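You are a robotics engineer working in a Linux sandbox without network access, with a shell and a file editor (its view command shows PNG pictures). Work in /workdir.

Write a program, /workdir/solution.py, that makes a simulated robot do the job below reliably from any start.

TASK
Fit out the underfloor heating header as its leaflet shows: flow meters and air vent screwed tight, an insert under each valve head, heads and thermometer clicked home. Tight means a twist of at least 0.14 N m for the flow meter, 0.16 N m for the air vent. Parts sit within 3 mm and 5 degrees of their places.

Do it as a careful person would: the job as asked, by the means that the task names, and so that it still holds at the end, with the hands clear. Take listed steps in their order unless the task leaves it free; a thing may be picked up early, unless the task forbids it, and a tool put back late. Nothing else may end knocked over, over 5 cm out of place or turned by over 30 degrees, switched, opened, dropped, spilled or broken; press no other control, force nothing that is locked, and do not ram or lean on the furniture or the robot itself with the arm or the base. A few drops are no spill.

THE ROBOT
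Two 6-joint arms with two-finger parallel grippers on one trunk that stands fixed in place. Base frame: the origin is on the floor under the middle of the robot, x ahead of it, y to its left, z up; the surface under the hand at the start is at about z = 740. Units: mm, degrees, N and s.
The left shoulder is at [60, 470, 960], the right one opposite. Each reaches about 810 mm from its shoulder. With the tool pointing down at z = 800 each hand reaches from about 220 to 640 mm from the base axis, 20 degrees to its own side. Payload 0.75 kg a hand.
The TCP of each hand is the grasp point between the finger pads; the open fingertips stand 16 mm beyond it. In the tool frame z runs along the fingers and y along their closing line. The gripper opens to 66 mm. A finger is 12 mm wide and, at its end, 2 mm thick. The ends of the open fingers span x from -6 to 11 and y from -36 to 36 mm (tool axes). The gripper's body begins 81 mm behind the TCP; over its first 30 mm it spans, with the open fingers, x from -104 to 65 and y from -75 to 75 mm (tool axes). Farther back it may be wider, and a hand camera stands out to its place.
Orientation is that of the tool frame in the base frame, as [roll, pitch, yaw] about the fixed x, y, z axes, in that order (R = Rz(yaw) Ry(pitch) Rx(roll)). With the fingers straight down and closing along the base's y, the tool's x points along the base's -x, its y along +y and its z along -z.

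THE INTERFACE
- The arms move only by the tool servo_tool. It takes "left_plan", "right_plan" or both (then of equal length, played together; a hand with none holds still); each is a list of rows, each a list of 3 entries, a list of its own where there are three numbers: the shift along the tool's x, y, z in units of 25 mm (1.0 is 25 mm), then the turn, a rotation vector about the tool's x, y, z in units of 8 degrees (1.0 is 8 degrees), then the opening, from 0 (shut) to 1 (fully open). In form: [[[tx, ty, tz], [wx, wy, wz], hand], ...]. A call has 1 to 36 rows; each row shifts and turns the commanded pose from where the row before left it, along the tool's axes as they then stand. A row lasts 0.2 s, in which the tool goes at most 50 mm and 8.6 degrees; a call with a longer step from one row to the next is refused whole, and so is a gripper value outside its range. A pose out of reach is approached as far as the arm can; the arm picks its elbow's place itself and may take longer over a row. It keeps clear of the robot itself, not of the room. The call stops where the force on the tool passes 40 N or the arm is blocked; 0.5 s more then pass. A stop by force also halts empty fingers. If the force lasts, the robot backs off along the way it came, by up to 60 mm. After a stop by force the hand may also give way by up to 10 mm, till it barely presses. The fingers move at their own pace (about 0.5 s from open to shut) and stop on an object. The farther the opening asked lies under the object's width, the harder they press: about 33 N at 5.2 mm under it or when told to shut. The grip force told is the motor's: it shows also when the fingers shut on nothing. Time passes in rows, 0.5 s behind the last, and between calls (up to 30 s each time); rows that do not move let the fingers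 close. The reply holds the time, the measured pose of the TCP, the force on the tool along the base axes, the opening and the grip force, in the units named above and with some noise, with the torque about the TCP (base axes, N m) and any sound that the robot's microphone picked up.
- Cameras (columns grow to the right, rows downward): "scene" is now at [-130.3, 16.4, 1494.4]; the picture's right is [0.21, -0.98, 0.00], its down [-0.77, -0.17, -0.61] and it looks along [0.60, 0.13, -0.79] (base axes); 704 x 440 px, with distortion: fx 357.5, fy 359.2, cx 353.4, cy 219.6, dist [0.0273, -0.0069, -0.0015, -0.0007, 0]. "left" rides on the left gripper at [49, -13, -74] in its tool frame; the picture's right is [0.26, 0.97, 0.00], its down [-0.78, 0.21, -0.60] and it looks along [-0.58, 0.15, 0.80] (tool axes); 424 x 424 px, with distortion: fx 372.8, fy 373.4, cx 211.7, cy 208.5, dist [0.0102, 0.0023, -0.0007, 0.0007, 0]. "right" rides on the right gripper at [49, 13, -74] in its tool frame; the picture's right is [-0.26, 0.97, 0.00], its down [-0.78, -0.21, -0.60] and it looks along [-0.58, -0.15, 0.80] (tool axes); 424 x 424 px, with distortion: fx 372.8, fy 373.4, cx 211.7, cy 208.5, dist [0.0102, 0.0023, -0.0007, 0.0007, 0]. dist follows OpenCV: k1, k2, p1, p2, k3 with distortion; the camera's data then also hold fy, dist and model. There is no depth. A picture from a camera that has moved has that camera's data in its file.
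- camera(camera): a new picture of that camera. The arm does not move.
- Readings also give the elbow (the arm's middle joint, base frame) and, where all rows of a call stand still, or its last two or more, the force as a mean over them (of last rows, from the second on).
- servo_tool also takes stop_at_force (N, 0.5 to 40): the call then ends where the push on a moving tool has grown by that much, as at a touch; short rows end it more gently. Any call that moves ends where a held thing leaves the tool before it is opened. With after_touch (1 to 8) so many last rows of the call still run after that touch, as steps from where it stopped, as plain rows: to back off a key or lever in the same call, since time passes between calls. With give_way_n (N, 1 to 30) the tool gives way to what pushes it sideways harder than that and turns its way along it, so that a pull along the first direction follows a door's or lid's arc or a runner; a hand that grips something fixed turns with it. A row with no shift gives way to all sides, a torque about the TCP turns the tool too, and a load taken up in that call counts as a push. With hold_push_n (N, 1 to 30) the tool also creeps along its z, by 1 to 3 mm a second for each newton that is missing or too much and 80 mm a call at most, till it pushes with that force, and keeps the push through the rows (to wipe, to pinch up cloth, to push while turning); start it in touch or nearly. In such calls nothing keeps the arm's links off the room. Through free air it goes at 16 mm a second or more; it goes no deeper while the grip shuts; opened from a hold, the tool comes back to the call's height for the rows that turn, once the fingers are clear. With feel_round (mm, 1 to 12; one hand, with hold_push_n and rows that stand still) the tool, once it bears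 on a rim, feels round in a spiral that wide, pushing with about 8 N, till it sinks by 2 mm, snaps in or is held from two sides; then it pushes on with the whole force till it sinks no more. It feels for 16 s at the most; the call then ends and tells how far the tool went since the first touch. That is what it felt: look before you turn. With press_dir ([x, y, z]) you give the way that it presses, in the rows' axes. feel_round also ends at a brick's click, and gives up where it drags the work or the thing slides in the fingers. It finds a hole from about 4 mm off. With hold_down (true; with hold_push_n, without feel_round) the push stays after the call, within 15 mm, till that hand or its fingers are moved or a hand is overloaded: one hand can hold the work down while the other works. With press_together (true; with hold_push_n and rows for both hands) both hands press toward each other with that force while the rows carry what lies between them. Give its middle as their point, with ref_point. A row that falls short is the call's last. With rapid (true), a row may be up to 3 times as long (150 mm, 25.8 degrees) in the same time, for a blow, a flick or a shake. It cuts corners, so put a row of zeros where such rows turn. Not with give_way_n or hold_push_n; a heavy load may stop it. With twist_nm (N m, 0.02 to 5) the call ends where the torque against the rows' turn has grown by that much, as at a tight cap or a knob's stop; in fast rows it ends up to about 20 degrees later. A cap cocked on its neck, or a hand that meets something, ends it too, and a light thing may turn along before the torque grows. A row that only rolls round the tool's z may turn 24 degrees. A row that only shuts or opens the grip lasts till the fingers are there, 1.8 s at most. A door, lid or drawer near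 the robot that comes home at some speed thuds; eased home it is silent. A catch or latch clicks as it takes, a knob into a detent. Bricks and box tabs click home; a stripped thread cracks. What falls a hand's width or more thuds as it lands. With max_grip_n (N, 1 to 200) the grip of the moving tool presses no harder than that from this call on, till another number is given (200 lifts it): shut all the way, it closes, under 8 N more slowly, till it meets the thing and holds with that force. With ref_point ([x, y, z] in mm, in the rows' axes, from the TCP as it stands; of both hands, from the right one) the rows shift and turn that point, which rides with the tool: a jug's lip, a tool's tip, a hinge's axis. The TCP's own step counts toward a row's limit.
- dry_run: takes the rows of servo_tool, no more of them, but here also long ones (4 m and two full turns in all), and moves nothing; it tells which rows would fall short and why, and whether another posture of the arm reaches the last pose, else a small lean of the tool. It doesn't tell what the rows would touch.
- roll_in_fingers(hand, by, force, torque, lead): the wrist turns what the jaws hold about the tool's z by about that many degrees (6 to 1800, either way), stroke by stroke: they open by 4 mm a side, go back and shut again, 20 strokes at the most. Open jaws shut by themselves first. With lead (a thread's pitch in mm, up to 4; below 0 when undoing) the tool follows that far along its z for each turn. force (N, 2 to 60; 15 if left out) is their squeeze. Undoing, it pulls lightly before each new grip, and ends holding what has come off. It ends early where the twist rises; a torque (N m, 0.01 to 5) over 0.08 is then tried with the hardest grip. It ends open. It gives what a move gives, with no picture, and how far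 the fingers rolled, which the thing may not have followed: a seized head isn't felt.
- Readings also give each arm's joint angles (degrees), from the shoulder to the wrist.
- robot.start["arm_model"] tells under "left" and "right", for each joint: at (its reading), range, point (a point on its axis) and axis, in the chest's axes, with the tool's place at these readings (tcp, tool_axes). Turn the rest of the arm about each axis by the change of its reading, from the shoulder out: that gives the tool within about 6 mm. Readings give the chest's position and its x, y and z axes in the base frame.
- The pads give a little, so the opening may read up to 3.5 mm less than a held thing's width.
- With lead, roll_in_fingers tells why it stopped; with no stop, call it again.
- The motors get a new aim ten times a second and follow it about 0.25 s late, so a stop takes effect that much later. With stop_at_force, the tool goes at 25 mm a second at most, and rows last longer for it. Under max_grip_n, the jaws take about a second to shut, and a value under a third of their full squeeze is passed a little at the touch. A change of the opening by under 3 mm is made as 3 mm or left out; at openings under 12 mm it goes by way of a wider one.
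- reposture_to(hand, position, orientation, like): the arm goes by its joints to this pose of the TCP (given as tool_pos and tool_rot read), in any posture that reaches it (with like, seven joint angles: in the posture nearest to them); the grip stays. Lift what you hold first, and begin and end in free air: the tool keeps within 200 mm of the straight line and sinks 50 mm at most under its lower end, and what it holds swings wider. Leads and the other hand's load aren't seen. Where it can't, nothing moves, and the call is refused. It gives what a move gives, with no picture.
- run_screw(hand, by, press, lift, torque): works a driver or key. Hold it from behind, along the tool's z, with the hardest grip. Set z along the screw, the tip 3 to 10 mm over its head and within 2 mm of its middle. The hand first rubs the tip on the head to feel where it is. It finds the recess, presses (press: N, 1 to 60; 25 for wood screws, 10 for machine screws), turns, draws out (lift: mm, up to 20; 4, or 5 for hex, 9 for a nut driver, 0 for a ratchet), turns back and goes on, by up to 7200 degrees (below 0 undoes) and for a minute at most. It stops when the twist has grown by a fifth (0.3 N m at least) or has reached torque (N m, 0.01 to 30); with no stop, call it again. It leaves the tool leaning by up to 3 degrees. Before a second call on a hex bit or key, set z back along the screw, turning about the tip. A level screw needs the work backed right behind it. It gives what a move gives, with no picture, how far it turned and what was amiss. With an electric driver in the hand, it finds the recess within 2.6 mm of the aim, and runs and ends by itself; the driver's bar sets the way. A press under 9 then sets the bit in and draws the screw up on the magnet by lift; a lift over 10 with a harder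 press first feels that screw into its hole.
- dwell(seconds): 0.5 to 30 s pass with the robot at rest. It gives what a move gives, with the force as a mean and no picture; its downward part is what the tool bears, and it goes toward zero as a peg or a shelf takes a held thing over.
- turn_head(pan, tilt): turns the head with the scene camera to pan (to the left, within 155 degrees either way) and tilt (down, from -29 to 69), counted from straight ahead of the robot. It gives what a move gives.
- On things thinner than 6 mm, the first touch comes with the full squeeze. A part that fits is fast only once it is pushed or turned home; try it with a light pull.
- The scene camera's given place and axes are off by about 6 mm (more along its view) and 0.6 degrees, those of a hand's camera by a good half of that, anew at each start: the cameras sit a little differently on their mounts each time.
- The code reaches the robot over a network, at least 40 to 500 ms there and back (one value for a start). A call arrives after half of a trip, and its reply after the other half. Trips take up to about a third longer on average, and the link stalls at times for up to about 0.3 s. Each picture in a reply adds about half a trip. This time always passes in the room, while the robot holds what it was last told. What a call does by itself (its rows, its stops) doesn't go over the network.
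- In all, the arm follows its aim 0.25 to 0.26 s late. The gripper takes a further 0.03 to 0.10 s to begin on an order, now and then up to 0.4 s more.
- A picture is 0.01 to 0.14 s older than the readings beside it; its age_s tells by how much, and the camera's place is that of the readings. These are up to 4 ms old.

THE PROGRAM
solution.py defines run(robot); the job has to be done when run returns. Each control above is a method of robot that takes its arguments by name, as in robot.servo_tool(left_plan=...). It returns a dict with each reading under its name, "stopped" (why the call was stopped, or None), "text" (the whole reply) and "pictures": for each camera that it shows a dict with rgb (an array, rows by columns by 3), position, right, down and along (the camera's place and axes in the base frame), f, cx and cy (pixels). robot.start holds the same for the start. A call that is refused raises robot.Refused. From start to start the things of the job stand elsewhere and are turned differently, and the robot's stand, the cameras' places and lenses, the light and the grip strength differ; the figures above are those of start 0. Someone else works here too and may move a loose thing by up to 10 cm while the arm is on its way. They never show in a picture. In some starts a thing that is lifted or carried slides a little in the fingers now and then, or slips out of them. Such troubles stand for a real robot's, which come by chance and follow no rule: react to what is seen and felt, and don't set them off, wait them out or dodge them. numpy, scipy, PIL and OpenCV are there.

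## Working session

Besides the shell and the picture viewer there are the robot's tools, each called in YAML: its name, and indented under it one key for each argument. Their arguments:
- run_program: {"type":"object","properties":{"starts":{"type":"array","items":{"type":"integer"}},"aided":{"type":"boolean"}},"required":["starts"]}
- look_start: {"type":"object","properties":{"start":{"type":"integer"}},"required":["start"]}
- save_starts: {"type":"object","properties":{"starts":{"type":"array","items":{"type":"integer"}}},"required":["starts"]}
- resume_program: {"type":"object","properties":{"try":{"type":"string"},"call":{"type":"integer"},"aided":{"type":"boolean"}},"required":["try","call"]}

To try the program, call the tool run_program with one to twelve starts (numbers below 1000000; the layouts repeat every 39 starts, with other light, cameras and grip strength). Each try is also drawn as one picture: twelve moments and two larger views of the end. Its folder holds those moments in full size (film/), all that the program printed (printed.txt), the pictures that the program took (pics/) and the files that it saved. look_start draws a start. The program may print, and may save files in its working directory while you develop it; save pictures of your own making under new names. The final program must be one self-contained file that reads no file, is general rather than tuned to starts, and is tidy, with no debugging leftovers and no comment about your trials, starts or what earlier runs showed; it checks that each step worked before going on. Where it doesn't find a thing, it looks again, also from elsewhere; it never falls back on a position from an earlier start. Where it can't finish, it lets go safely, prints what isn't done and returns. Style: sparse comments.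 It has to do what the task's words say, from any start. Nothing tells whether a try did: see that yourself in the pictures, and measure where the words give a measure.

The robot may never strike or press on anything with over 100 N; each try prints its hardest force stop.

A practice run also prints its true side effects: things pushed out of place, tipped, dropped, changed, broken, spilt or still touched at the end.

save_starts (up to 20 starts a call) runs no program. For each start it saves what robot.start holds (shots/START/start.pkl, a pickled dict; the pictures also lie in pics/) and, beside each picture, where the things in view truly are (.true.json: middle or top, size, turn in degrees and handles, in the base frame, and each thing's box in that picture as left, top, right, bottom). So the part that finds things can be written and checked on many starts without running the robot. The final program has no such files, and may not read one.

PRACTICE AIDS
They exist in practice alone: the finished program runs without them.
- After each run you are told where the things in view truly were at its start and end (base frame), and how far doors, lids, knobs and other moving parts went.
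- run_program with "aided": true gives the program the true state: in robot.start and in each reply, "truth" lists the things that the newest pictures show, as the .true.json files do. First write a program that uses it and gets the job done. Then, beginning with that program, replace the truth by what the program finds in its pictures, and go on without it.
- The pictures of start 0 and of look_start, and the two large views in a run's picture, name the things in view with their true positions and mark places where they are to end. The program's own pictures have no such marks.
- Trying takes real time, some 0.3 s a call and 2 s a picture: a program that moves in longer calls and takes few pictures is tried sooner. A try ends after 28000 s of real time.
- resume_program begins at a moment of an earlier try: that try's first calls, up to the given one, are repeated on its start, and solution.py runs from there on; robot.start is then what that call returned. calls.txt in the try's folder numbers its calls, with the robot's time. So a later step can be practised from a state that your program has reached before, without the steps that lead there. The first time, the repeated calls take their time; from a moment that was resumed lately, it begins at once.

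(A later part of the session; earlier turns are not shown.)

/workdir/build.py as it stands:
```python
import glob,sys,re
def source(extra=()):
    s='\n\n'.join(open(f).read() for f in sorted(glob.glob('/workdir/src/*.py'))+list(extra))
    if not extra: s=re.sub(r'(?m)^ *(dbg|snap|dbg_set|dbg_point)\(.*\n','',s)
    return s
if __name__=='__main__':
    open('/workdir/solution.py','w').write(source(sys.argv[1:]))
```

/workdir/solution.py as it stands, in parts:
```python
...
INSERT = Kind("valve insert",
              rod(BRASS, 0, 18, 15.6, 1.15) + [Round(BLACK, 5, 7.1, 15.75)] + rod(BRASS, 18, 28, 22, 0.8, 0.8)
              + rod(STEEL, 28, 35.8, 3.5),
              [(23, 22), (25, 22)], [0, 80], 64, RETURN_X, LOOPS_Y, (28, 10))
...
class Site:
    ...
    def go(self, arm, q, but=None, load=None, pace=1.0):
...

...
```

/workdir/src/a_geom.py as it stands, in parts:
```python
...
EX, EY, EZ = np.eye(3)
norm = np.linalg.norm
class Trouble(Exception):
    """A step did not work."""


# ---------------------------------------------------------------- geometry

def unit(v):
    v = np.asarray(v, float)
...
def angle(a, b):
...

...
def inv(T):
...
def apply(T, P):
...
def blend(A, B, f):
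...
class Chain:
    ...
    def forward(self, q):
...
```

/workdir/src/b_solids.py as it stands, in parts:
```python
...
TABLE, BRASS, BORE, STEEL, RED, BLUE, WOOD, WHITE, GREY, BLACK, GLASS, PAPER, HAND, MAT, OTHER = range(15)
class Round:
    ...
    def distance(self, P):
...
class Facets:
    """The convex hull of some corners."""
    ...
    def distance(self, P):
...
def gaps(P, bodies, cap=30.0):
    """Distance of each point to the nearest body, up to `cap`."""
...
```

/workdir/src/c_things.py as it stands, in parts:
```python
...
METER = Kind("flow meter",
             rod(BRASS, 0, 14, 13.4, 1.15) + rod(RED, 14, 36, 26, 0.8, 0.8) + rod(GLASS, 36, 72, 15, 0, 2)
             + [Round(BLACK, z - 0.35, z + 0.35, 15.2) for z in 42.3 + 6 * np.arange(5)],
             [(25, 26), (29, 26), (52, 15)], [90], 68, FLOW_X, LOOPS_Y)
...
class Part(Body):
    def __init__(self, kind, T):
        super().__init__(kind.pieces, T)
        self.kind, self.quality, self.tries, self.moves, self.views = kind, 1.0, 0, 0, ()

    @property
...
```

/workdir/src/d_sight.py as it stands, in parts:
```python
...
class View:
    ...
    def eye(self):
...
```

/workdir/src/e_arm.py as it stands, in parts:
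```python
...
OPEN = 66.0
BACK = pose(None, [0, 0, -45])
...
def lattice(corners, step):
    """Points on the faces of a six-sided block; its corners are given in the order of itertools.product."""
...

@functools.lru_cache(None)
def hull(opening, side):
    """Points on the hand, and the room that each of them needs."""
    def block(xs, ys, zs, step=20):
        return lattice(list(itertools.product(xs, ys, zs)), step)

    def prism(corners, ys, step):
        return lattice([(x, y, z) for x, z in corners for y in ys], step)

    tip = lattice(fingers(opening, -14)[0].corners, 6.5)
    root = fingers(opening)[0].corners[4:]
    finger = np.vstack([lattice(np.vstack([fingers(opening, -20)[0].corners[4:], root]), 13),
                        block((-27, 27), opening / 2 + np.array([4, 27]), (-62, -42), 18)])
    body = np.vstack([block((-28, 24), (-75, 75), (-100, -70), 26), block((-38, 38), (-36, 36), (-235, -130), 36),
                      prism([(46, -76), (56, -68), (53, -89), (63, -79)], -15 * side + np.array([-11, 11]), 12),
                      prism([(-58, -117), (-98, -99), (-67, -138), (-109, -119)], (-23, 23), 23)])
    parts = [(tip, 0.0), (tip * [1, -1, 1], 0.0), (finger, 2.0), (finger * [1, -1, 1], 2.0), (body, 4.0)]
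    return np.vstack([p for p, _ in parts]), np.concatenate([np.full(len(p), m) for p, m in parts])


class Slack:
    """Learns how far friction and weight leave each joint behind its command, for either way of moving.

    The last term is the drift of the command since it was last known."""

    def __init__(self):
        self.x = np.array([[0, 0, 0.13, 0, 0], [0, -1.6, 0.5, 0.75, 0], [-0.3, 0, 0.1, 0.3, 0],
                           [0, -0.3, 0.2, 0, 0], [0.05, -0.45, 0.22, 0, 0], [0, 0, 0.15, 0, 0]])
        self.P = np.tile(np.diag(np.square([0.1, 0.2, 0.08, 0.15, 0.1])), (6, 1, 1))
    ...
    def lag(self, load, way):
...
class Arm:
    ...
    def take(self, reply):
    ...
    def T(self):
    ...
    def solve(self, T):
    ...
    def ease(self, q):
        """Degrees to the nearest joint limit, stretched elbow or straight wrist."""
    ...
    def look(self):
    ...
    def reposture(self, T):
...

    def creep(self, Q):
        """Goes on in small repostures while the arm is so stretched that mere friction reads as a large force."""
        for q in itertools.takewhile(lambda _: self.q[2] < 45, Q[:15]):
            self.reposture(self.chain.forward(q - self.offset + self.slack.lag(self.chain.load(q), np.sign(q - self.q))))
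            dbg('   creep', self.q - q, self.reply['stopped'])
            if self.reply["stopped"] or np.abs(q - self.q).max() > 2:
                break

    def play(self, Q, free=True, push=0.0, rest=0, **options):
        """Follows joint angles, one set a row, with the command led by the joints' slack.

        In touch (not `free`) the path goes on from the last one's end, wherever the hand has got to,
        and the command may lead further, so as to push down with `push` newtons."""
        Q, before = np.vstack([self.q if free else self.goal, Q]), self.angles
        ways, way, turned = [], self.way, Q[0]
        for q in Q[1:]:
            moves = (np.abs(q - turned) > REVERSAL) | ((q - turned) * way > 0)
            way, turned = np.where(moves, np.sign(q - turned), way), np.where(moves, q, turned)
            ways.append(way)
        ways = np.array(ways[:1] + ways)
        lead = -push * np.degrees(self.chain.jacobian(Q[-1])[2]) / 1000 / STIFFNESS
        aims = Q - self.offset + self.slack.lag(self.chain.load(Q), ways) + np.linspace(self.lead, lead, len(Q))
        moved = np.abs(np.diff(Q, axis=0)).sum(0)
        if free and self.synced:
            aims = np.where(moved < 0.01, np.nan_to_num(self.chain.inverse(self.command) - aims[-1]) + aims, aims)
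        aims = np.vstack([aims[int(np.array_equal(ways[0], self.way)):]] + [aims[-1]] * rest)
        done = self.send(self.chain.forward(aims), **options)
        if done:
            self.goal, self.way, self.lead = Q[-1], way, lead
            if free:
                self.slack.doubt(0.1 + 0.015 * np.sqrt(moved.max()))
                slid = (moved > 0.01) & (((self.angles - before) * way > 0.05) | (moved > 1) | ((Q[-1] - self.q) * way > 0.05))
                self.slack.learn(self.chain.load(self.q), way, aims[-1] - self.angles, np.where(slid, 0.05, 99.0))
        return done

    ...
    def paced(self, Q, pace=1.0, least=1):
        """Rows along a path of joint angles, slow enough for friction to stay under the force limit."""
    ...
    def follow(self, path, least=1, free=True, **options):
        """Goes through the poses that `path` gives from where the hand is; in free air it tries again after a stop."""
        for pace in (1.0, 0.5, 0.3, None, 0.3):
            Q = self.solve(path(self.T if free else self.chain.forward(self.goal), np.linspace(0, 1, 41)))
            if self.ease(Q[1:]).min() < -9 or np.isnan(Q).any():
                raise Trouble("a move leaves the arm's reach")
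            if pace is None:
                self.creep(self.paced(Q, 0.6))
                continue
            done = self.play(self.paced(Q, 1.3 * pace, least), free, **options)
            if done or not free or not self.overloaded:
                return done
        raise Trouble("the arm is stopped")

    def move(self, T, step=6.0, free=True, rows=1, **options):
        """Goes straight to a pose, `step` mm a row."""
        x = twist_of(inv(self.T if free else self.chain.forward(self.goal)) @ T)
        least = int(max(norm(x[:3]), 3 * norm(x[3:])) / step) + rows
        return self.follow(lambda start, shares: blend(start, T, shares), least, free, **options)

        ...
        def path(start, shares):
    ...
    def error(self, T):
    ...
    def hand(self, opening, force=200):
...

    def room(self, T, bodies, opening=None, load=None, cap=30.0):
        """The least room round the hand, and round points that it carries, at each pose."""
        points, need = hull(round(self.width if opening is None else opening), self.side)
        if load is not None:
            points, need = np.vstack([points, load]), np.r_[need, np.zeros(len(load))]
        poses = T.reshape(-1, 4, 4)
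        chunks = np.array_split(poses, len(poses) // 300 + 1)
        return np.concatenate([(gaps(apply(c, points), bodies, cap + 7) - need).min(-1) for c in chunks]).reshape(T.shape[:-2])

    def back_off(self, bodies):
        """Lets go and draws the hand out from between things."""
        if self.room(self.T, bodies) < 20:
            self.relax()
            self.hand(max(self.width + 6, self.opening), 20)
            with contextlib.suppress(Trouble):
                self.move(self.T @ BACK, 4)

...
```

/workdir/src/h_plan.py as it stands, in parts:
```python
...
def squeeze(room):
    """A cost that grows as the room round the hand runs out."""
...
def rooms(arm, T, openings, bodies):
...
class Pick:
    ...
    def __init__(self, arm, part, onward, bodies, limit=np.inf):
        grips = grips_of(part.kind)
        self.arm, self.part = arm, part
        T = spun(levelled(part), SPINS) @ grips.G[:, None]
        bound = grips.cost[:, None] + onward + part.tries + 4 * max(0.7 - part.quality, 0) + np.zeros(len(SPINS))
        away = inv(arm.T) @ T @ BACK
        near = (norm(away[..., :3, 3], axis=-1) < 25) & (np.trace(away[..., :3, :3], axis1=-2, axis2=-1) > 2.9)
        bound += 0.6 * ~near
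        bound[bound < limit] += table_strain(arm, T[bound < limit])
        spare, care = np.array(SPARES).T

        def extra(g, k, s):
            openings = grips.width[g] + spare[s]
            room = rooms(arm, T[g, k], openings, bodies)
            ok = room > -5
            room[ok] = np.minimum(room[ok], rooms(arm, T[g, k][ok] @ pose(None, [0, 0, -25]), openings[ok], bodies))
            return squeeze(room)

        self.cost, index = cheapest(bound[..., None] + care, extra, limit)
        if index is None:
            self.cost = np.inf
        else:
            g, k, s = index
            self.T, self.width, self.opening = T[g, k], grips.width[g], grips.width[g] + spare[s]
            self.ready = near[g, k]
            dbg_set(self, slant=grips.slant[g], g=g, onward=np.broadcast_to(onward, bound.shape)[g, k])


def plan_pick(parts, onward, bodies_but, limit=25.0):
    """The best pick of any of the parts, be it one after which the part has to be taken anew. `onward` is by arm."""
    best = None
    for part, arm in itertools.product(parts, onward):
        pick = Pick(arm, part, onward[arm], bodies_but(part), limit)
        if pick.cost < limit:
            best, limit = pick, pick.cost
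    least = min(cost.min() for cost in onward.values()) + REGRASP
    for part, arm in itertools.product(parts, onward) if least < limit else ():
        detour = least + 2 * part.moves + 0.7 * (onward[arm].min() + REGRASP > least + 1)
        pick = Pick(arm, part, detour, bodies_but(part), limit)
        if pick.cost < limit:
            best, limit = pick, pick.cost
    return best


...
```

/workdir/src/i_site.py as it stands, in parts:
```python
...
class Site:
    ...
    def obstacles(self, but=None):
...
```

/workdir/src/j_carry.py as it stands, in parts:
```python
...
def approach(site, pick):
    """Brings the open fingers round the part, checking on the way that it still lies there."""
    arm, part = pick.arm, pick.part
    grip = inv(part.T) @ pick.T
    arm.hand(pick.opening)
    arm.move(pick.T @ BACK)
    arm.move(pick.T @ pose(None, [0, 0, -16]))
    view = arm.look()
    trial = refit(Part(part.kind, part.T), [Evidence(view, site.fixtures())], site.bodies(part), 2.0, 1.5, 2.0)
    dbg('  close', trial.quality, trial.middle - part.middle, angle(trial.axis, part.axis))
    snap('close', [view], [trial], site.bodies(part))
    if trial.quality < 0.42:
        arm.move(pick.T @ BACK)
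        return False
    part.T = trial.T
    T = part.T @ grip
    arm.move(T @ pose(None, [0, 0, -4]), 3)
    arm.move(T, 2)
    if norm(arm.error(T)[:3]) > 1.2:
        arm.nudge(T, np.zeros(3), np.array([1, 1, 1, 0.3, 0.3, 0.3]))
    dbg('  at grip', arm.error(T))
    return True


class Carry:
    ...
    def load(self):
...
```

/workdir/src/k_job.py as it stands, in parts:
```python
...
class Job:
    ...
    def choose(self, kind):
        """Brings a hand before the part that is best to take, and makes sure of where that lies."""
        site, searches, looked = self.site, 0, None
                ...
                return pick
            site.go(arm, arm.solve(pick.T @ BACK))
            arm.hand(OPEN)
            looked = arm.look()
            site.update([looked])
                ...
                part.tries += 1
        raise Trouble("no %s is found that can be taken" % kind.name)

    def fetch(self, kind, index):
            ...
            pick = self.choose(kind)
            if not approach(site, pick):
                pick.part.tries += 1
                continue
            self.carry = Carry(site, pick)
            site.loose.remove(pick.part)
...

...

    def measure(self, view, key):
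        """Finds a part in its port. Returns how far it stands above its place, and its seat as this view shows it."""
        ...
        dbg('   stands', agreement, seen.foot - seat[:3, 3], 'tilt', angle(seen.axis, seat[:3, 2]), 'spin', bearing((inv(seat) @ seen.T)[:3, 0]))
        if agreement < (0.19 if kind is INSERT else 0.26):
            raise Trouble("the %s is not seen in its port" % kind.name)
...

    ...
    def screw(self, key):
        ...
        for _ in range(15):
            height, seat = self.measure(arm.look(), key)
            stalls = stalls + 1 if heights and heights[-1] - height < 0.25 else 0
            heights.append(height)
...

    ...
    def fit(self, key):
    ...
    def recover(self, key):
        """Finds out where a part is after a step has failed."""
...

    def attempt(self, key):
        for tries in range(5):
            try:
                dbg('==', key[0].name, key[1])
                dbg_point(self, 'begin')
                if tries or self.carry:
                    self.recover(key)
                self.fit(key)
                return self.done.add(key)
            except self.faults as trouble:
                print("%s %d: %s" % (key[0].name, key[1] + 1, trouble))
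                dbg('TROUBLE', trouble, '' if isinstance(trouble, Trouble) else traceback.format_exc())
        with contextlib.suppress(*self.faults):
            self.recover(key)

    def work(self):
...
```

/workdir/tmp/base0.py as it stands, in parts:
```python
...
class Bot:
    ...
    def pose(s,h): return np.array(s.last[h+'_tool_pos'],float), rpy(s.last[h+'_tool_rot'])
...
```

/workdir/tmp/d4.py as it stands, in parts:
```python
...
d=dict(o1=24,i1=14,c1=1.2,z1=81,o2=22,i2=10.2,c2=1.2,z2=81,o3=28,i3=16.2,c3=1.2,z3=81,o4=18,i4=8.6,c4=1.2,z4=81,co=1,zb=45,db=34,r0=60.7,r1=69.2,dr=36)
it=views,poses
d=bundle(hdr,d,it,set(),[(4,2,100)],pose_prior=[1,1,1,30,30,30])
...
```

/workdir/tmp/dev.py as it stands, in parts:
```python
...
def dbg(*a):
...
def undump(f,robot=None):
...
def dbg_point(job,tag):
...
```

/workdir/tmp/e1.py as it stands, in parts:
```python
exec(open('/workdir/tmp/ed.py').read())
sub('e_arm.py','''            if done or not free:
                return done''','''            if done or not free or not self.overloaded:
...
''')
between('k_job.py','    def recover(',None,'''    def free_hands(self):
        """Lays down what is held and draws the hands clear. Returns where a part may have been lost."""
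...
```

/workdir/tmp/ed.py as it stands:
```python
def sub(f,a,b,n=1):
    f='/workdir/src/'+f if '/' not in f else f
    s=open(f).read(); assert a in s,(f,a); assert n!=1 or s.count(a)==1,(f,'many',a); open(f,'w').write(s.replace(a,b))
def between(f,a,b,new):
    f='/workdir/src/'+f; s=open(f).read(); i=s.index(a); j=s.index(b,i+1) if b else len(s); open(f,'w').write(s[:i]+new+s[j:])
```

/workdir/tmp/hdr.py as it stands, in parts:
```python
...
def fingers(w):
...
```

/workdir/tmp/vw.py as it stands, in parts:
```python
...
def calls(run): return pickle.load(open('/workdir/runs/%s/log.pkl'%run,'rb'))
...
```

```bash
cd /workdir && cat > tmp/a.py <<'E'
exec(open('tmp/ed.py').read())
between('e_arm.py','@functools.lru_cache(None)\ndef hull','class Slack','''@functools.lru_cache(None)
def hull(opening, side):
    """Points on the hand, the room that each of them needs, and the hand's bulky pieces with their need."""
    def block(xs, ys, zs):
        return np.array(list(itertools.product(xs, ys, zs)), float)

    def prism(corners, ys):
        return np.array([(x, y, z) for x, z in corners for y in ys], float)

    finger = [(fingers(opening, -14)[0].corners, 6.5, 0.0),
              (np.vstack([fingers(opening, -20)[0].corners[4:], fingers(opening)[0].corners[4:]]), 13, 2.0),
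              (block((-27, 27), opening / 2 + np.array([4, 27]), (-62, -42)), 18, 2.0)]
    blocks = finger + [(corners * [1, -1, 1], step, need) for corners, step, need in finger] + [
        (block((-28, 24), (-75, 75), (-100, -70)), 26, 4.0), (block((-38, 38), (-36, 36), (-235, -130)), 36, 4.0),
        (prism([(46, -76), (56, -68), (53, -89), (63, -79)], -15 * side + np.array([-11, 11])), 12, 4.0),
        (prism([(-58, -117), (-98, -99), (-67, -138), (-109, -119)], (-23, 23)), 23, 4.0)]
    points = [lattice(corners, step) for corners, step, _ in blocks]
    needs = np.repeat([need for _, _, need in blocks], [len(P) for P in points])
    return np.vstack(points), needs, [(Facets(HAND, corners), need) for corners, step, need in blocks if step > 15]


''')
between('e_arm.py','    def room(self','    def back_off','''    def room(self, T, bodies, opening=None, load=None, cap=30.0):
        """The least room round the hand, and round points that it carries, at each pose."""
        points, needs, bulk = hull(round(self.width if opening is None else opening), self.side)
        if load is not None:
            points, needs = np.vstack([points, load]), np.r_[needs, np.zeros(len(load))]
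        poses = T.reshape(-1, 4, 4)
        chunks = np.array_split(poses, len(poses) // 300 + 1)
        room = np.concatenate([(gaps(apply(c, points), bodies, cap + 7) - needs).min(-1) for c in chunks])
        # a slim top could slip between the points
        tops = np.array([apply(b.T, (b.kind.length - 6) * EZ) for b in bodies if isinstance(b, Part)])
        for piece, need in bulk if len(tops) else ():
            room = np.minimum(room, piece.distance(apply(inv(poses), tops)).min(-1) - 8 - need)
        return room.reshape(T.shape[:-2])

''')
E
python3 tmp/a.py; grep -n "hull(" src/*.py; export OMP_NUM_THREADS=1 OPENBLAS_NUM_THREADS=1 && cat > tmp/a.py <<'E'
exec(open('/workdir/tmp/vw.py').read())
print(len(hull(30,1)[0]))
for n in (1070,1083,1097,1110):
    job=undump(open('runs/030_start22/state/%d.pkl'%n,'rb'))
    site=job.site; arm=site.arms[1]
    print(n,[ (getattr(b,'kind',None) and b.kind.name, arm.room(arm.T,[b]).round(1)) for b in site.obstacles() if arm.room(arm.T,[b])<12])
E
python3 tmp/a.py
```

```text
src/e_arm.py:22:def hull(opening, side):
src/e_arm.py:269:        points, needs, bulk = hull(round(self.width if opening is None else opening), self.side)
src/h_plan.py:23:        ok = [gaps(apply(T, hull(w + 1, 1)[0]), [Body(kind.pieces)], 3).min() > -0.3 for T, w in zip(G, width)]
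500
1070 [('flow meter', np.float64(1.5)), ('valve head', np.float64(5.0))]
1083 [('flow meter', np.float64(1.8)), ('valve head', np.float64(2.1))]
1097 [('flow meter', np.float64(1.5)), ('valve head', np.float64(1.9))]
1110 [('flow meter', np.float64(2.1)), ('valve head', np.float64(2.4))]
```

```bash
cd /workdir && export OMP_NUM_THREADS=1 OPENBLAS_NUM_THREADS=1 && cat > tmp/a.py <<'E'
exec(open('/workdir/tmp/vw.py').read())
job=undump(open('runs/030_start22/state/1070.pkl','rb'))
site=job.site; arm=site.arms[1]; m=site.fitted[METER,2]
top=apply(m.T,70*EZ)
for n,k,a,r in calls('030_start22'):
    if 1059<=n<=1124 and k=='servo_tool' and (norm(r['right_ft_force'])>18 or r['stopped']):
        arm.take(r); X=apply(inv(arm.T),top); ring=apply(inv(arm.T)@m.T,m.kind.skin)
        piece=hull(54,-1)[2][-1][0]; d=piece.distance(ring)
        print(n,X,ring[d.argmin()],d.min().round(1),np.array(r['right_ft_force'])@arm.T[:3,:3],bool(r['stopped']))
E
python3 tmp/a.py | head -40; cat tmp/all_old.txt | tail -n +8
```

```text
1059 [-119.71   -0.91 -117.27] [-113.89   -1.53 -117.39] 5.1 [ 28.61 -10.38 -10.83] False
1060 [-119.69   -1.   -117.31] [-113.88   -1.63 -117.43] 5.0 [ 28.27  -9.63 -11.82] False
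1062 [-119.83   -0.85 -117.21] [-114.02   -1.53 -117.31] 5.2 [ 30.35 -11.21 -11.09] False
1063 [-119.58   -0.91 -116.93] [-113.76   -1.47 -117.16] 5.1 [  3.06  12.8  -23.9 ] False
1064 [-120.16   -1.02 -116.91] [-114.35   -1.66 -117.25] 5.5 [ 2.96  0.99 -1.55] True
1065 [-119.61   -0.8  -116.93] [-112.57   -2.69 -115.19] 5.0 [ 17.13   3.07 -30.72] False
1067 [-120.12   -0.75 -116.81] [-113.09   -2.71 -115.07] 5.5 [ 1.13  1.96 -2.76] True
1068 [-120.13   -1.21 -117.11] [-113.1    -3.24 -115.48] 5.3 [ 3.86  1.67 -3.06] True
1069 [-120.31   -1.09 -117.12] [-113.27   -3.11 -115.5 ] 5.4 [ 0.89  1.99 -3.06] True
1070 [-120.25   -1.03 -117.2 ] [-113.2    -3.03 -115.59] 5.3 [ 1.51  1.48 -2.14] True
1075 [-117.87    6.75 -113.09] [-112.07    5.95 -113.27] 5.5 [ 27.68 -12.8  -10.78] False
1079 [-117.54    6.79 -113.16] [-111.75    6.   -113.38] 5.1 [ 18.25  -1.43 -24.59] False
1080 [-118.08    6.72 -113.11] [-112.29    5.85 -113.39] 5.6 [ 7.78 -2.31 -1.66] True
1081 [-118.21    5.92 -112.99] [-112.44    5.04 -113.43] 5.7 [ 0.53  1.9  -1.18] True
1082 [-117.97    5.56 -112.72] [-112.2     4.71 -113.2 ] 5.6 [-1.5   1.91  0.25] True
1083 [-118.07    5.46 -112.7 ] [-111.09    3.31 -111.01] 5.7 [ 1.53  1.28 -1.75] True
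1088 [-117.29    9.86 -112.12] [-111.5     9.07 -112.31] 5.4 [  6.56   3.27 -18.28] False
1089 [-117.33   10.13 -112.09] [-111.54    9.32 -112.29] 5.5 [  6.07   2.69 -17.92] False
1091 [-117.29    9.96 -112.19] [-111.5     9.16 -112.39] 5.4 [ 13.48  -3.92 -15.86] False
1092 [-117.47    9.98 -112.19] [-111.7     9.06 -112.38] 5.6 [-0.35  3.75 -3.41] True
1093 [-116.94   10.22 -112.2 ] [-111.16    9.33 -112.42] 5.1 [ 16.29  -1.2  -18.85] False
1094 [-117.25   10.24 -112.27] [-111.49    9.28 -112.57] 5.3 [ 2.62  2.32 -2.48] True
1095 [-117.87    7.87 -111.98] [-112.11    6.95 -112.42] 5.9 [-2.54  0.51  0.6 ] True
1096 [-117.94    6.71 -112.29] [-112.17    5.84 -112.76] 5.8 [-2.08  1.61  0.36] True
1097 [-117.71    6.54 -112.61] [-111.94    5.67 -113.08] 5.4 [ 0.86  2.93 -3.15] True
1102 [-116.99    8.87 -110.99] [-111.2     8.06 -111.2 ] 5.7 [  9.18   0.37 -18.14] False
1103 [-116.99    8.78 -111.02] [-111.19    7.97 -111.24] 5.7 [ 21.62  -6.8  -15.5 ] False
1105 [-116.97    8.59 -111.12] [-111.18    7.77 -111.33] 5.6 [ 11.18   0.74 -18.43] False
1106 [-116.87    8.58 -111.09] [-111.08    7.77 -111.29] 5.5 [ 22.23  -6.65 -24.23] False
1107 [-117.11    9.05 -111.29] [-111.32    8.21 -111.5 ] 5.6 [ 4.07 -1.08 -1.04] True
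1108 [-117.25    8.07 -111.03] [-111.49    7.14 -111.44] 5.8 [0.16 1.39 0.07] True
1109 [-117.13    7.8  -110.79] [-111.37    6.88 -111.24] 5.8 [-0.05  1.75 -3.09] True
1110 [-117.21    6.9  -110.46] [-111.45    6.01 -110.95] 6.0 [ 1.54  1.35 -1.72] True
1115 [-116.97   10.02 -111.4 ] [-111.17    9.21 -111.6 ] 5.5 [  7.78   0.06 -18.05] False
1116 [-117.     10.08 -111.38] [-111.21    9.27 -111.59] 5.5 [ 17.54  -5.44 -16.17] False
1118 [-116.82   10.17 -111.58] [-111.03    9.35 -111.78] 5.3 [ 18.13  -5.25 -15.93] False
1119 [-117.1    10.   -111.55] [-111.33    9.02 -111.75] 5.5 [ 0.9   3.34 -4.32] True
1120 [-116.46    9.92 -111.84] [-110.67    9.09 -112.06] 4.8 [ 13.46   1.44 -21.33] False
1121 [-117.15   10.04 -111.66] [-111.38    9.15 -112.  ] 5.5 [ 6.46 -1.45 -1.89] True
1122 [-117.42    8.61 -111.42] [-111.65    7.71 -111.85] 5.8 [0.28 0.18 0.99] True
9 [455.  66.] | 2:0.0l84 1:0.0l84 0:0.0l84 | 0:0.0r84 | 2:0.5 1:0.5 0:0.5 | 0:0.0 1:0.0 2:0.0 | 0:0.0r84
```

```bash
cd /workdir && kill -- -3889; cat > tmp/a.py <<'E'
exec(open('tmp/ed.py').read())
sub('e_arm.py','(-235, -130)), 36, 4.0)','(-235, -130)), 36, 8.0)')
sub('e_arm.py','(-23, 23)), 23, 4.0)]','(-23, 23)), 23, 8.0)]')
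sub('h_plan.py','''            openings = grips.width[g] + spare[s]
            room = rooms(arm, T[g, k], openings, bodies)
            ok = room > -5
            room[ok] = np.minimum(room[ok], rooms(arm, T[g, k][ok] @ pose(None, [0, 0, -25]), openings[ok], bodies))
            return squeeze(room)
''','''            openings, room = grips.width[g] + spare[s], np.full(len(g), np.inf)
            for back in blend(np.eye(4), BACK, np.linspace(0, 1, 4)):
                ok = room > -5
                room[ok] = np.minimum(room[ok], rooms(arm, T[g, k][ok] @ back, openings[ok], bodies))
            return squeeze(room)
''')
sub('h_plan.py','''        bound += 0.6 * ~near
''','''        bound += 0.6 * ~near + sum(3 * (angle(T[..., :3, 2], z) < 25) for z in part.barred)
''')
sub('c_things.py','''        self.kind, self.quality, self.tries, self.moves, self.views = kind, 1.0, 0, 0, ()
''','''        self.kind, self.quality, self.views = kind, 1.0, ()
        self.tries, self.moves, self.barred = 0, 0, []
''')
E
python3 tmp/a.py; cat src/d_sight.py | sed -n 60,187p
```

```text
    def rays(self, uv):
        n = goal = (uv - self.c) / self.f
        for _ in range(3):
            n = n + goal - self.bend(n)
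        return unit(np.concatenate([n, np.ones(n.shape[:-1] + (1,))], -1)) @ self.T[:3, :3].T

    def inside(self, uv, rim=0):
        return np.all((uv >= rim) & (uv <= self.size - 1 - rim), -1)

    def cast(self, bodies, uv):
        return cast(list(bodies) + self.cover, self.eye, self.rays(uv))


def sample(image, uv):
    flat = uv.reshape(-1, 2).astype(np.float32)
    grid = np.resize(flat, (len(flat) // 1024 + 1, 1024, 2))
    out = cv2.remap(image, grid, None, cv2.INTER_LINEAR, borderMode=cv2.BORDER_REPLICATE)
    return out.reshape((-1,) + image.shape[2:])[:len(flat)].reshape(uv.shape[:-1] + image.shape[2:])


class Outline:
    """Points on the edges of a body that a view should show."""

    def __init__(self, view, body, others=(), spacing=4.0):
        eye = apply(inv(body.T), view.eye)
        parts = [p.edges(eye, spacing * max(norm(eye - p.middle), 40) / view.f[0]) for p in body.pieces]
        P, D = (np.vstack(x) for x in zip(*parts))
        W = apply(body.T, P)
        uv = view.project(W)
        i = np.flatnonzero(view.inside(uv, 4))
        bodies = [body, *others]
        i = i[cast(bodies + view.cover, view.eye, unit(W[i] - view.eye))[0] > norm(W[i] - view.eye, axis=1) - 0.4]
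        n = unit(view.project(W[i] + 0.1 * D[i] @ body.T[:3, :3].T) - uv[i])[:, ::-1] * [1, -1]
        _, stuff, face, owner = (x.reshape(2, -1) for x in view.cast(bodies, np.vstack([uv[i] - n, uv[i] + n])))
        keep = (face[0] != face[1]) & (owner == 0).any(0) & (owner < len(bodies)).all(0) & (stuff != HAND).any(0)
        self.index = i[keep]
        self.view, self.P, self.uv, self.n, self.stuff = view, P[self.index], uv[self.index], n[keep], stuff[:, keep]
        self.plain = (self.stuff[0] == self.stuff[1]) | (self.stuff == OTHER).any(0)
        self.mix = np.where(self.plain[:, None], unit(np.ones(3)), CONTRAST[self.stuff[0], self.stuff[1]])

    def search(self, reach):
        """Keeps the strongest steps in colour across each point."""
        s = np.arange(-reach - 1.5, reach + 1.6, 0.5)
        line = self.uv[:, None] + s[:, None] * self.n[:, None]
        side = 1.3 * (self.n[:, ::-1] * [1, -1])[:, None]
        rgb = sum(sample(self.view.rgb, line + k * side) for k in (-1, 0, 1)) / 3
        value = np.einsum("nsc,nc->ns", rgb, self.mix)
        step = (value[:, 4:] - value[:, :-4] + value[:, 3:-1] - value[:, 1:-3]) / 3
        step = np.where(self.plain[:, None], np.abs(step), step)
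        a, b, c = step[:, :-2], step[:, 1:-1], step[:, 2:]
        strength = np.where((b > a) & (b >= c), b / (rgb[:, 3:-3].mean(-1) + 25), 0)
        place = s[3:-3] + 0.25 * (a - c) / np.minimum(a + c - 2 * b, -1e-6) * (strength > 0)
        best = np.argsort(-strength, 1)[:, :5]
        self.place = np.take_along_axis(place, best, 1)
        strength = np.maximum(np.take_along_axis(strength, best, 1), 0)
        self.strength = strength ** 2 / (strength ** 2 + 0.045 ** 2) * np.where(self.plain, 0.4, 1.0)[:, None]
        self.strength *= np.sqrt(strength / np.maximum(strength[:, :1], 1e-6))
        return self

    def offsets(self, X):
        """How far the points lie along their normals, given in the camera's frame."""
        return np.sum((self.view.pixels(X) - self.uv) * self.n, -1)

    def pull(self, at, width):
        """For points at these offsets: the way to the likeliest edge, and its weight."""
        gap = self.place - at[:, None]
        weight = self.strength / (1 + (gap / width) ** 2) ** 2
        k = weight.argmax(1)[:, None]
        return np.take_along_axis(gap, k, 1)[:, 0], np.take_along_axis(weight, k, 1)[:, 0]


def fit(body, views, others=(), spread=(20, 20, 20, 8, 8, 8), passes=((10, 6), (5, 3), (3, 1.5)), pivot=None, near=None):
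    """Moves the body onto its edges in the views. It may leave `near` by about `spread`, in the pivot's axes.

    Returns how well the edges agree (0 to 1) and the information about the pose."""
    near = body.T if near is None else near
    pivot = near if pivot is None else pivot
    rest, stiff = inv(pivot) @ near, 1 / np.square(spread, dtype=float)
    x, agreement, H = twist_of(inv(pivot) @ body.T @ inv(rest)), 0.0, np.zeros((6, 6))
    for reach, width in passes:
        lines = [o.search(reach) for o in (Outline(v, body, others) for v in views) if len(o.P) > 8]
        if not lines:
            return 0.0, H
        steps = [pivot @ twist(x + e) @ rest for e in 0.01 * np.eye(6)]
        slopes = [np.array([o.offsets(apply(inv(o.view.T) @ T, o.P)) for T in steps]).T / 0.01 for o in lines]
        A, dx = np.vstack(slopes), np.zeros(6)
        for narrow in np.linspace(1, 0.6, 8):
            gap, w = (np.concatenate(z) for z in zip(*(o.pull(J @ dx, width * narrow) for o, J in zip(lines, slopes))))
            H = A.T @ (A * w[:, None]) / (2 + width * width)
            dx += np.linalg.solve(H + np.diag(stiff), A.T @ (w * gap) / (2 + width * width) - stiff * (x + dx))
        x = x + dx
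        body.T = rigid(pivot @ twist(x) @ rest)
        agreement = w.sum() / sum(np.where(o.plain, 0.4, 1.0).sum() for o in lines)
    return agreement, H


def likeliest(view, body, poses, others, blur, keep):
    """The few poses, among many with a similar look, whose edges best suit the blurred picture."""
    line = Outline(view, body, others, 2 * blur)
    pick = np.random.default_rng(0).permutation(np.flatnonzero(~line.plain | line.plain.all()))[:350]
    soft = cv2.GaussianBlur(view.rgb, (0, 0), blur)
    slope = np.dstack([g / (soft.mean(-1, keepdims=True) + 25) for g in np.gradient(soft, axis=(1, 0))]) * blur
    mix = (line.n[pick, :, None] * line.mix[pick, None]).reshape(-1, 6).astype(np.float32)
    scores = []
    for some in np.array_split(poses, len(poses) // 1000 + 1):
        uv = view.pixels(apply(inv(view.T) @ some, line.P[pick]))
        at = np.clip(np.round(uv).astype(int), 0, view.size - 1)
        step = np.einsum("knc,nc->kn", slope[at[..., 1], at[..., 0]], mix)
        scores.append((np.tanh(np.where(line.plain[pick], np.abs(step), step) / 0.08) * view.inside(uv)).sum(1))
    scores, found = np.concatenate(scores), []
    marks = view.pixels(apply(inv(view.T) @ poses, line.P[pick[:6]]))
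    for _ in range(keep if len(pick) else 0):
        k = scores.argmax()
        found.append(poses[k])
        scores[norm(marks - marks[k], axis=-1).max(-1) < 5 * blur] = -np.inf
    return found


def acquire(view, body, poses, others=(), blur=2.5, keep=4, **limits):
    """Fits the body from the likeliest of these poses and keeps the best fit."""
    best = (0.0, np.zeros((6, 6)), body.T)
    passes = ((int(4 * blur), 3 * blur), (6, 4), (4, 2.5), (3, 1.5))
    for k, T in enumerate(likeliest(view, body, poses, others, blur, keep)):
        for skip in (0, 2)[:1 + (k < 2)]:
            body.T = T
            best = max(best, (*fit(body, [view], others, passes=passes[skip:], **limits), body.T), key=lambda r: r[0])
    body.T = best[2]
    return best[:2]
```

```bash
cd /workdir && export OMP_NUM_THREADS=1 OPENBLAS_NUM_THREADS=1 && grep -n "stands" runs/030_start4/log.txt | awk -F'[: ]+' '$2>=480 && $2<=548' | cut -c1-120; python3 tmp/vw.py 030_start4 497 520 1079 raw=1 s=1 c=4; cat tmp/crop.py
```

```text
268:493    stands 0.49 [-0.0 0.2 3.7] tilt 0.13 spin -128.01
272:497    stands 0.24 [-0.1 -0.0 3.2] tilt 1.48 spin -128.03
278:505    stands 0.57 [-0.0 0.1 3.7] tilt 0.57 spin 0.02
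281:509    stands 0.22 [0.0 -0.3 2.9] tilt 2.72 spin 0.01
287:516    stands 0.53 [-0.1 0.1 3.3] tilt 0.39 spin 0.01
290:520    stands 0.22 [-0.1 0.1 3.2] tilt 1.25 spin 0.02
296:526    stands 0.47 [0.0 -0.0 1.3] tilt 0.46 spin -0.03
299:531    stands 0.23 [0.0 -0.2 2.9] tilt 2.96 spin 0.01
305:537    stands 0.48 [0.0 -0.0 2.1] tilt 0.43 spin -0.03
308:542    stands 0.22 [0.0 0.2 4.3] tilt 1.49 spin -0.01
312:548    stands 0.42 [0.1 -0.0 3.1] tilt 0.46 spin 0.05
exec(open('/workdir/tmp/vw.py').read())
def crop(v,P,r=70,s=4,bodies=(),others=(),text=''):
    uv=v.project(P).round().astype(int); x0,y0=np.clip(uv-r,0,424-2*r)
    im=canvas(v,s)
    for b in bodies:
        o=Outline(v,b,[x for x in list(bodies)+list(others) if x is not b],2.0); dots(im,o.uv,s,np.where(o.plain[:,None],(255,0,255),(0,255,0)))
    im=im[y0*s:(y0+2*r)*s,x0*s:(x0+2*r)*s][::-1,::-1].copy()
    cv2.putText(im,text,(3,16),0,.55,(255,255,0),1); return im
if sys.argv[0].endswith('crop.py'):
    a=sys.argv; opt=dict(x.split('=') for x in a[2:] if '=' in x); S=snaps(a[1]); ims=[]
    for n in [int(x) for x in a[2:] if '=' not in x]:
        _,tag,views,bodies,others=[x for x in S if x[0]==n][-1]; v=revive(a[1],views[0]); b=bodies[0]
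        P=apply(b.T,b.kind.length*float(opt.get('z',.4))*EZ); r=int(opt.get('r',75)); s=int(opt.get('s',3))
        if opt.get('raw','1')=='1': ims.append(crop(v,P,r,s,text=str(n)))
        if opt.get('ov','1')=='1': ims.append(crop(v,P,r,s,bodies,others,'%d %s'%(n,tag)))
    sheet(ims,int(opt.get('c',4)))
```

View /workdir/tmp/a.png

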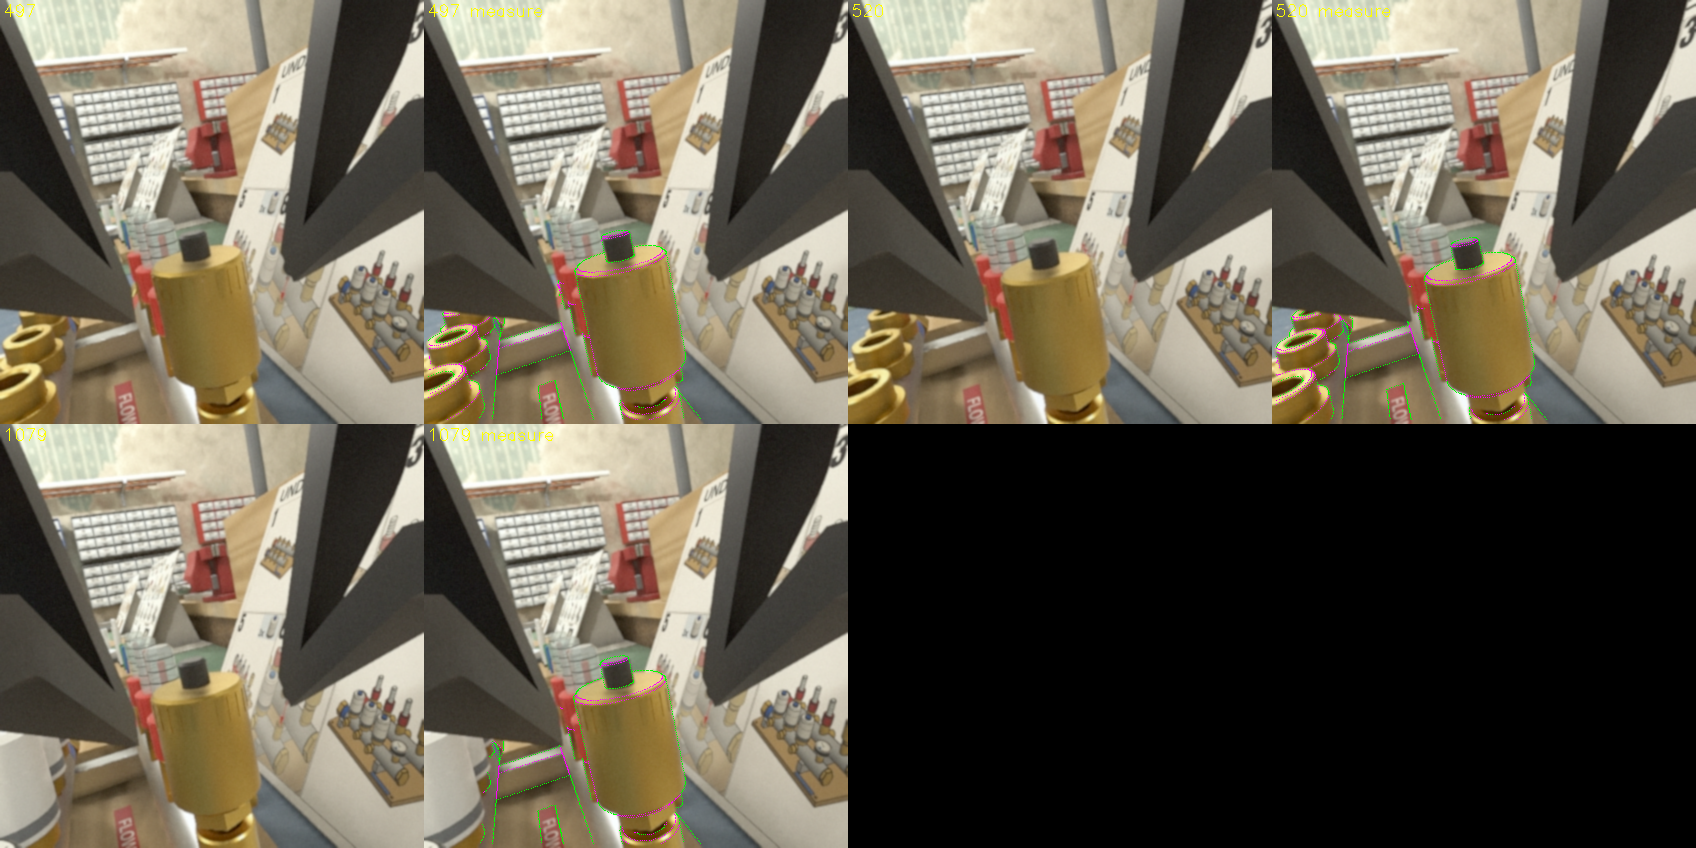

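```bash
cd /workdir && cat > tmp/a.py <<'E'
exec(open('tmp/ed.py').read())
sub('a_geom.py','''    """A step did not work."""
''','''    """A step did not work."""


class Missing(Trouble):
    """A part is nowhere to be had."""
''')
sub('k_job.py','raise Trouble("no %s is found that can be taken" % kind.name)','raise Missing("no %s is found that can be taken" % kind.name)')
sub('k_job.py','''            site.go(arm, arm.solve(pick.T @ BACK))
            arm.hand(OPEN)
''','''            with pick.on_trial():
                site.go(arm, arm.solve(pick.T @ BACK))
            arm.hand(OPEN)
''')
sub('k_job.py','''            if not approach(site, pick):
                pick.part.tries += 1
                continue
''','''            with pick.on_trial():
                if not approach(site, pick):
                    pick.part.tries += 1
                    continue
''')
sub('h_plan.py','''

def plan_pick(''','''
    @contextlib.contextmanager
    def on_trial(self):
        """Bars this way to the part, should the hand be stopped on it."""
        self.part.barred.append(self.T[:3, 2])
        yield
        self.part.barred.pop()


def plan_pick(''')
sub('k_job.py','def measure(self, view, key):','def measure(self, view, key, doubt=1.0):')
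sub('k_job.py','if agreement < (0.19 if kind is INSERT else 0.26):','if agreement < doubt * (0.19 if kind is INSERT else 0.26):')
sub('k_job.py','''            height, seat = self.measure(arm.look(), key)
            stalls =''','''            height, seat = self.measure(arm.look(), key, 0.4)
            stalls =''')
between('k_job.py','    def attempt(self, key):','        with contextlib.suppress(*self.faults):\n            self.recover','''    def attempt(self, key):
        setbacks = 0
        while setbacks < 8:
            try:
                dbg('==', key[0].name, key[1])
                dbg_point(self, 'begin')
                if setbacks or self.carry:
                    self.recover(key)
                self.fit(key)
                return self.done.add(key)
            except self.faults as trouble:
                setbacks += 4 if isinstance(trouble, Missing) else 1
                print("%s %d: %s" % (key[0].name, key[1] + 1, trouble))
                dbg('TROUBLE', trouble, '' if isinstance(trouble, Trouble) else traceback.format_exc())
''')
between('e_arm.py','        for pace in (1.0, 0.5, 0.3, None, 0.3):','    def move(','''        for pace in (1.0, 0.5, 0.3, None, 0.3):
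            Q = self.solve(path(self.T if free else self.chain.forward(self.goal), np.linspace(0, 1, 41)))
            if self.ease(Q[1:]).min() < -9 or np.isnan(Q).any():
                raise Trouble("a move leaves the arm's reach")
            if pace:
                done = self.play(self.paced(Q, 1.3 * pace, least), free, **options)
                if done or not free or not self.overloaded:
                    return done
            elif not self.creep(self.paced(Q, 0.6)):
                break
        raise Trouble("the arm is stopped")

''')
between('e_arm.py','    def creep(','    def play(','''    def creep(self, Q):
        """Goes on in small repostures while the arm is so stretched that mere friction reads as a large force.

        Returns whether it got anywhere."""
        before = self.q
        for q in itertools.takewhile(lambda _: self.q[2] < 45, Q[:15]):
            self.reposture(self.chain.forward(q - self.offset + self.slack.lag(self.chain.load(q), np.sign(q - self.q))))
            dbg('   creep', self.q - q, self.reply['stopped'])
            if self.reply["stopped"] or np.abs(q - self.q).max() > 2:
                break
        return np.abs(self.q - before).max() > 0.2

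''')
sub('j_carry.py','''    dbg('  at grip', arm.error(T))
''','''    dbg('  at grip', arm.error(T))
    if norm(arm.error(T)[:3]) > 6:
        raise Trouble("the hand does not get to the %s" % part.kind.name)
''')
E
python3 tmp/a.py; cat runs/0{26,28,30}*/log.txt | grep "at grip" | tr -d '[]' | awk '{e=sqrt($4^2+$5^2+$6^2); print e}' | sort -n | tail -5; cat tmp/main.py; python3 build.py tmp/dev.py tmp/main.py && cp solution.py tmp/sol_031.py
```

```text
3.33017
3.47275
3.98748
4.59891
9.53782
def run(robot):
    def body(job,resumed):
        if not resumed: job.prepare()
        job.__dict__.setdefault('presses',collections.Counter())
        if job.carry:
            fetch=job.fetch
            def once(kind,index): job.fetch=fetch; del job.__dict__['fetch']; job.carry=held
            held,job.carry=job.carry,None; job.fetch=once
        if resumed and DEV['cfg'].get('parts'):
            left=[DEV['cfg']['parts']]; attempt=Job.attempt
            def counted(self,key):
                attempt(self,key); left[0]-=1
                if not left[0]: raise SystemExit
            Job.attempt=counted
        job.work()
        job.finish()
    dev_run(robot,body)
```

```bash
cd /workdir && for f in runs/0{26,28,30}*/log.txt; do grep -H -A3 -B1 "at grip" $f | tr -d '[]' | awk '/at grip/{e=sqrt($4^2+$5^2+$6^2); if(e>4.2){print p; c=4}} c>0{print; c--} {p=$0}'; done | cut -c1-170
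```

```text
runs/026_start15/log.txt-1415   close 0.94 -0.0 0.1 -0.3 0.01
runs/026_start15/log.txt:1418   at grip 2.9 0.7 3.5 0.9 -0.0 -0.3
runs/026_start15/log.txt-1420   shut 38.50 32.30
runs/026_start15/log.txt-1422     in hand 0.69 slid -0.1 0.4 -0.6 1.0 0.7 -0.0 slant 58.94 w 38.50
runs/026_start15/log.txt-1422   seat cost 0.06 0.02
runs/028_start13/log.txt-985   close 0.94 -0.5 -0.2 -0.9 0.02
runs/028_start13/log.txt:988   at grip -5.8 -4.2 -6.3 -1.4 2.0 0.1
runs/028_start13/log.txt-990   shut 39.00 32.40
runs/028_start13/log.txt-992     in hand 0.68 slid -0.6 0.5 0.4 0.3 -0.8 0.0 slant 66.54 w 39.00
runs/028_start13/log.txt-992   seat cost 0.03 0.01
```

```bash
cd /workdir && export OMP_NUM_THREADS=1 OPENBLAS_NUM_THREADS=1 && cat > tmp/near.py <<'E'
exec(open('/workdir/tmp/vw.py').read())
run=sys.argv[1]; L={n:r for n,k,a,r in calls(run)}; A={n:a for n,k,a,r in calls(run)}
for n in map(int,sys.argv[2:]):
    st=max(int(os.path.basename(f)[:-4]) for f in glob.glob('runs/%s/state/*.pkl'%run) if int(os.path.basename(f)[:-4])<=n)
    job=undump(open('runs/%s/state/%d.pkl'%(run,st),'rb')); site=job.site; arm=site.arms['right_plan' in A[n]]; arm.take(L[n])
    print(n,arm.name,arm.T[:3,3],'z',arm.T[:3,2],'q',arm.q,'F',L[n][arm.name+'_ft_force'],'M',L[n][arm.name+'_wrist_torque'],'w',arm.width)
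    P=hull(round(arm.width),arm.side)[0]; W=apply(arm.T,P)
    for b in site.obstacles():
        g=gaps(W,[b],80); k=g.argmin()
        if g[k]<14: print('  ',getattr(b,'kind',None) and b.kind.name, b.T[:3,3], 'gap %.1f room %.1f'%(g[k],arm.room(arm.T,[b])), P[k], W[k])
E
python3 tmp/near.py 028_start13 984 986 987 988; python3 tmp/near.py 026_start15 1417 1418
```

```text
984 right [ 357.09 -167.03  781.24] z [-0.29 -0.29 -0.91] q [45.49 45.33 78.04  0.16 80.68  0.27] F [2.2, 2.9, 3.7] M [-0.24, 0.13, 0.08] w 53.7
   None [503.2   20.78 741.16] gap 9.0 room 1.6 [-98.   0. -99.] [448.68 -74.99 831.7 ]
   valve head [ 327.95 -193.5   761.34] gap 4.0 room 4.9 [-2.4 27.  16.2] [ 334.83 -151.11  765.48]
986 right [ 355.73 -166.55  775.09] z [-0.28 -0.27 -0.92] q [45.6  45.1  79.55  0.31 78.21  0.49] F [6.9, 4.9, 12.4] M [1.37, -1.37, -0.11] w 53.7
   None [503.2   20.78 741.16] gap 7.0 room -0.0 [-98.   0. -99.] [446.87 -75.59 828.25]
   valve head [ 327.95 -193.5   761.34] gap 5.0 room 6.0 [-2.4 27.  16.2] [ 333.75 -150.32  759.26]
987 right [ 356.74 -166.71  773.38] z [-0.26 -0.27 -0.93] q [45.7  44.91 80.1  -0.16 77.15  0.54] F [7.3, 4.9, 16.8] M [1.78, -1.73, -0.28] w 53.7
   None [503.2   20.78 741.16] gap 8.0 room 0.0 [-98.   0. -99.] [446.64 -75.45 828.09]
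   valve head [ 327.95 -193.5   761.34] gap 5.0 room 5.0 [-2.4 27.  16.2] [ 334.88 -150.55  757.31]
988 right [ 357.04 -166.74  772.31] z [-0.25 -0.27 -0.93] q [45.72 44.73 80.57 -0.27 76.36  0.62] F [12.2, 11.0, 21.0] M [1.89, -1.8, -0.3] w 53.7
   None [503.2   20.78 741.16] gap 8.0 room 0.2 [-98.   0. -99.] [446.5  -75.71 828.13]
   valve head [ 327.95 -193.5   761.34] gap 4.0 room 4.8 [ 1.56 27.   16.2 ] [ 332.71 -153.11  757.62]
1417 right [ 448.   -238.8   761.49] z [-0.22 -0.46 -0.86] q [ 36.72  54.97  65.03 -13.53  87.8  -22.68] F [4.6, 2.6, 3.4] M [-0.14, 0.33, -0.09] w 53.9
   None [619.68 -30.75 738.78] gap 7.0 room 7.4 [-2.4 27.  16.2] [ 421.19 -232.28  746.14]
   valve head [ 433.93 -266.37  760.85] gap 7.0 room 7.7 [ 5.97 27.49 11.17] [ 418.62 -236.18  754.73]
1418 right [ 445.41 -237.87  757.92] z [-0.22 -0.46 -0.86] q [ 37.09  55.32  65.25 -13.69  87.61 -22.57] F [-5.2, -4.6, 4.1] M [-0.1, 0.25, -0.13] w 53.9
   None [619.68 -30.75 738.78] gap 3.0 room 3.8 [-2.4 27.  16.2] [ 418.5  -231.63  742.62]
   valve head [ 433.93 -266.37  760.85] gap 5.0 room 5.7 [  6.41 -27.99   6.13] [ 466.7  -258.    756.15]
```

```bash
cd /workdir && sed -i 's/(-23, 23)), 23, 8.0)\]/(-23, 23)), 23, 11.0)]/' src/e_arm.py && sed -i 's/bodies, cap + 7) - needs/bodies, cap + 11) - needs/' src/e_arm.py && grep -n "cap + 11\|11.0)" src/e_arm.py && python3 build.py tmp/dev.py tmp/main.py && cp solution.py tmp/sol_031.py && df -h /workdir | tail -1
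```

```text
36:        (prism([(-58, -117), (-98, -99), (-67, -138), (-109, -119)], (-23, 23)), 23, 11.0)]
278:        room = np.concatenate([(gaps(apply(c, points), bodies, cap + 11) - needs).min(-1) for c in chunks])
/dev/vda        252G  4.3G   77G   6% /
```

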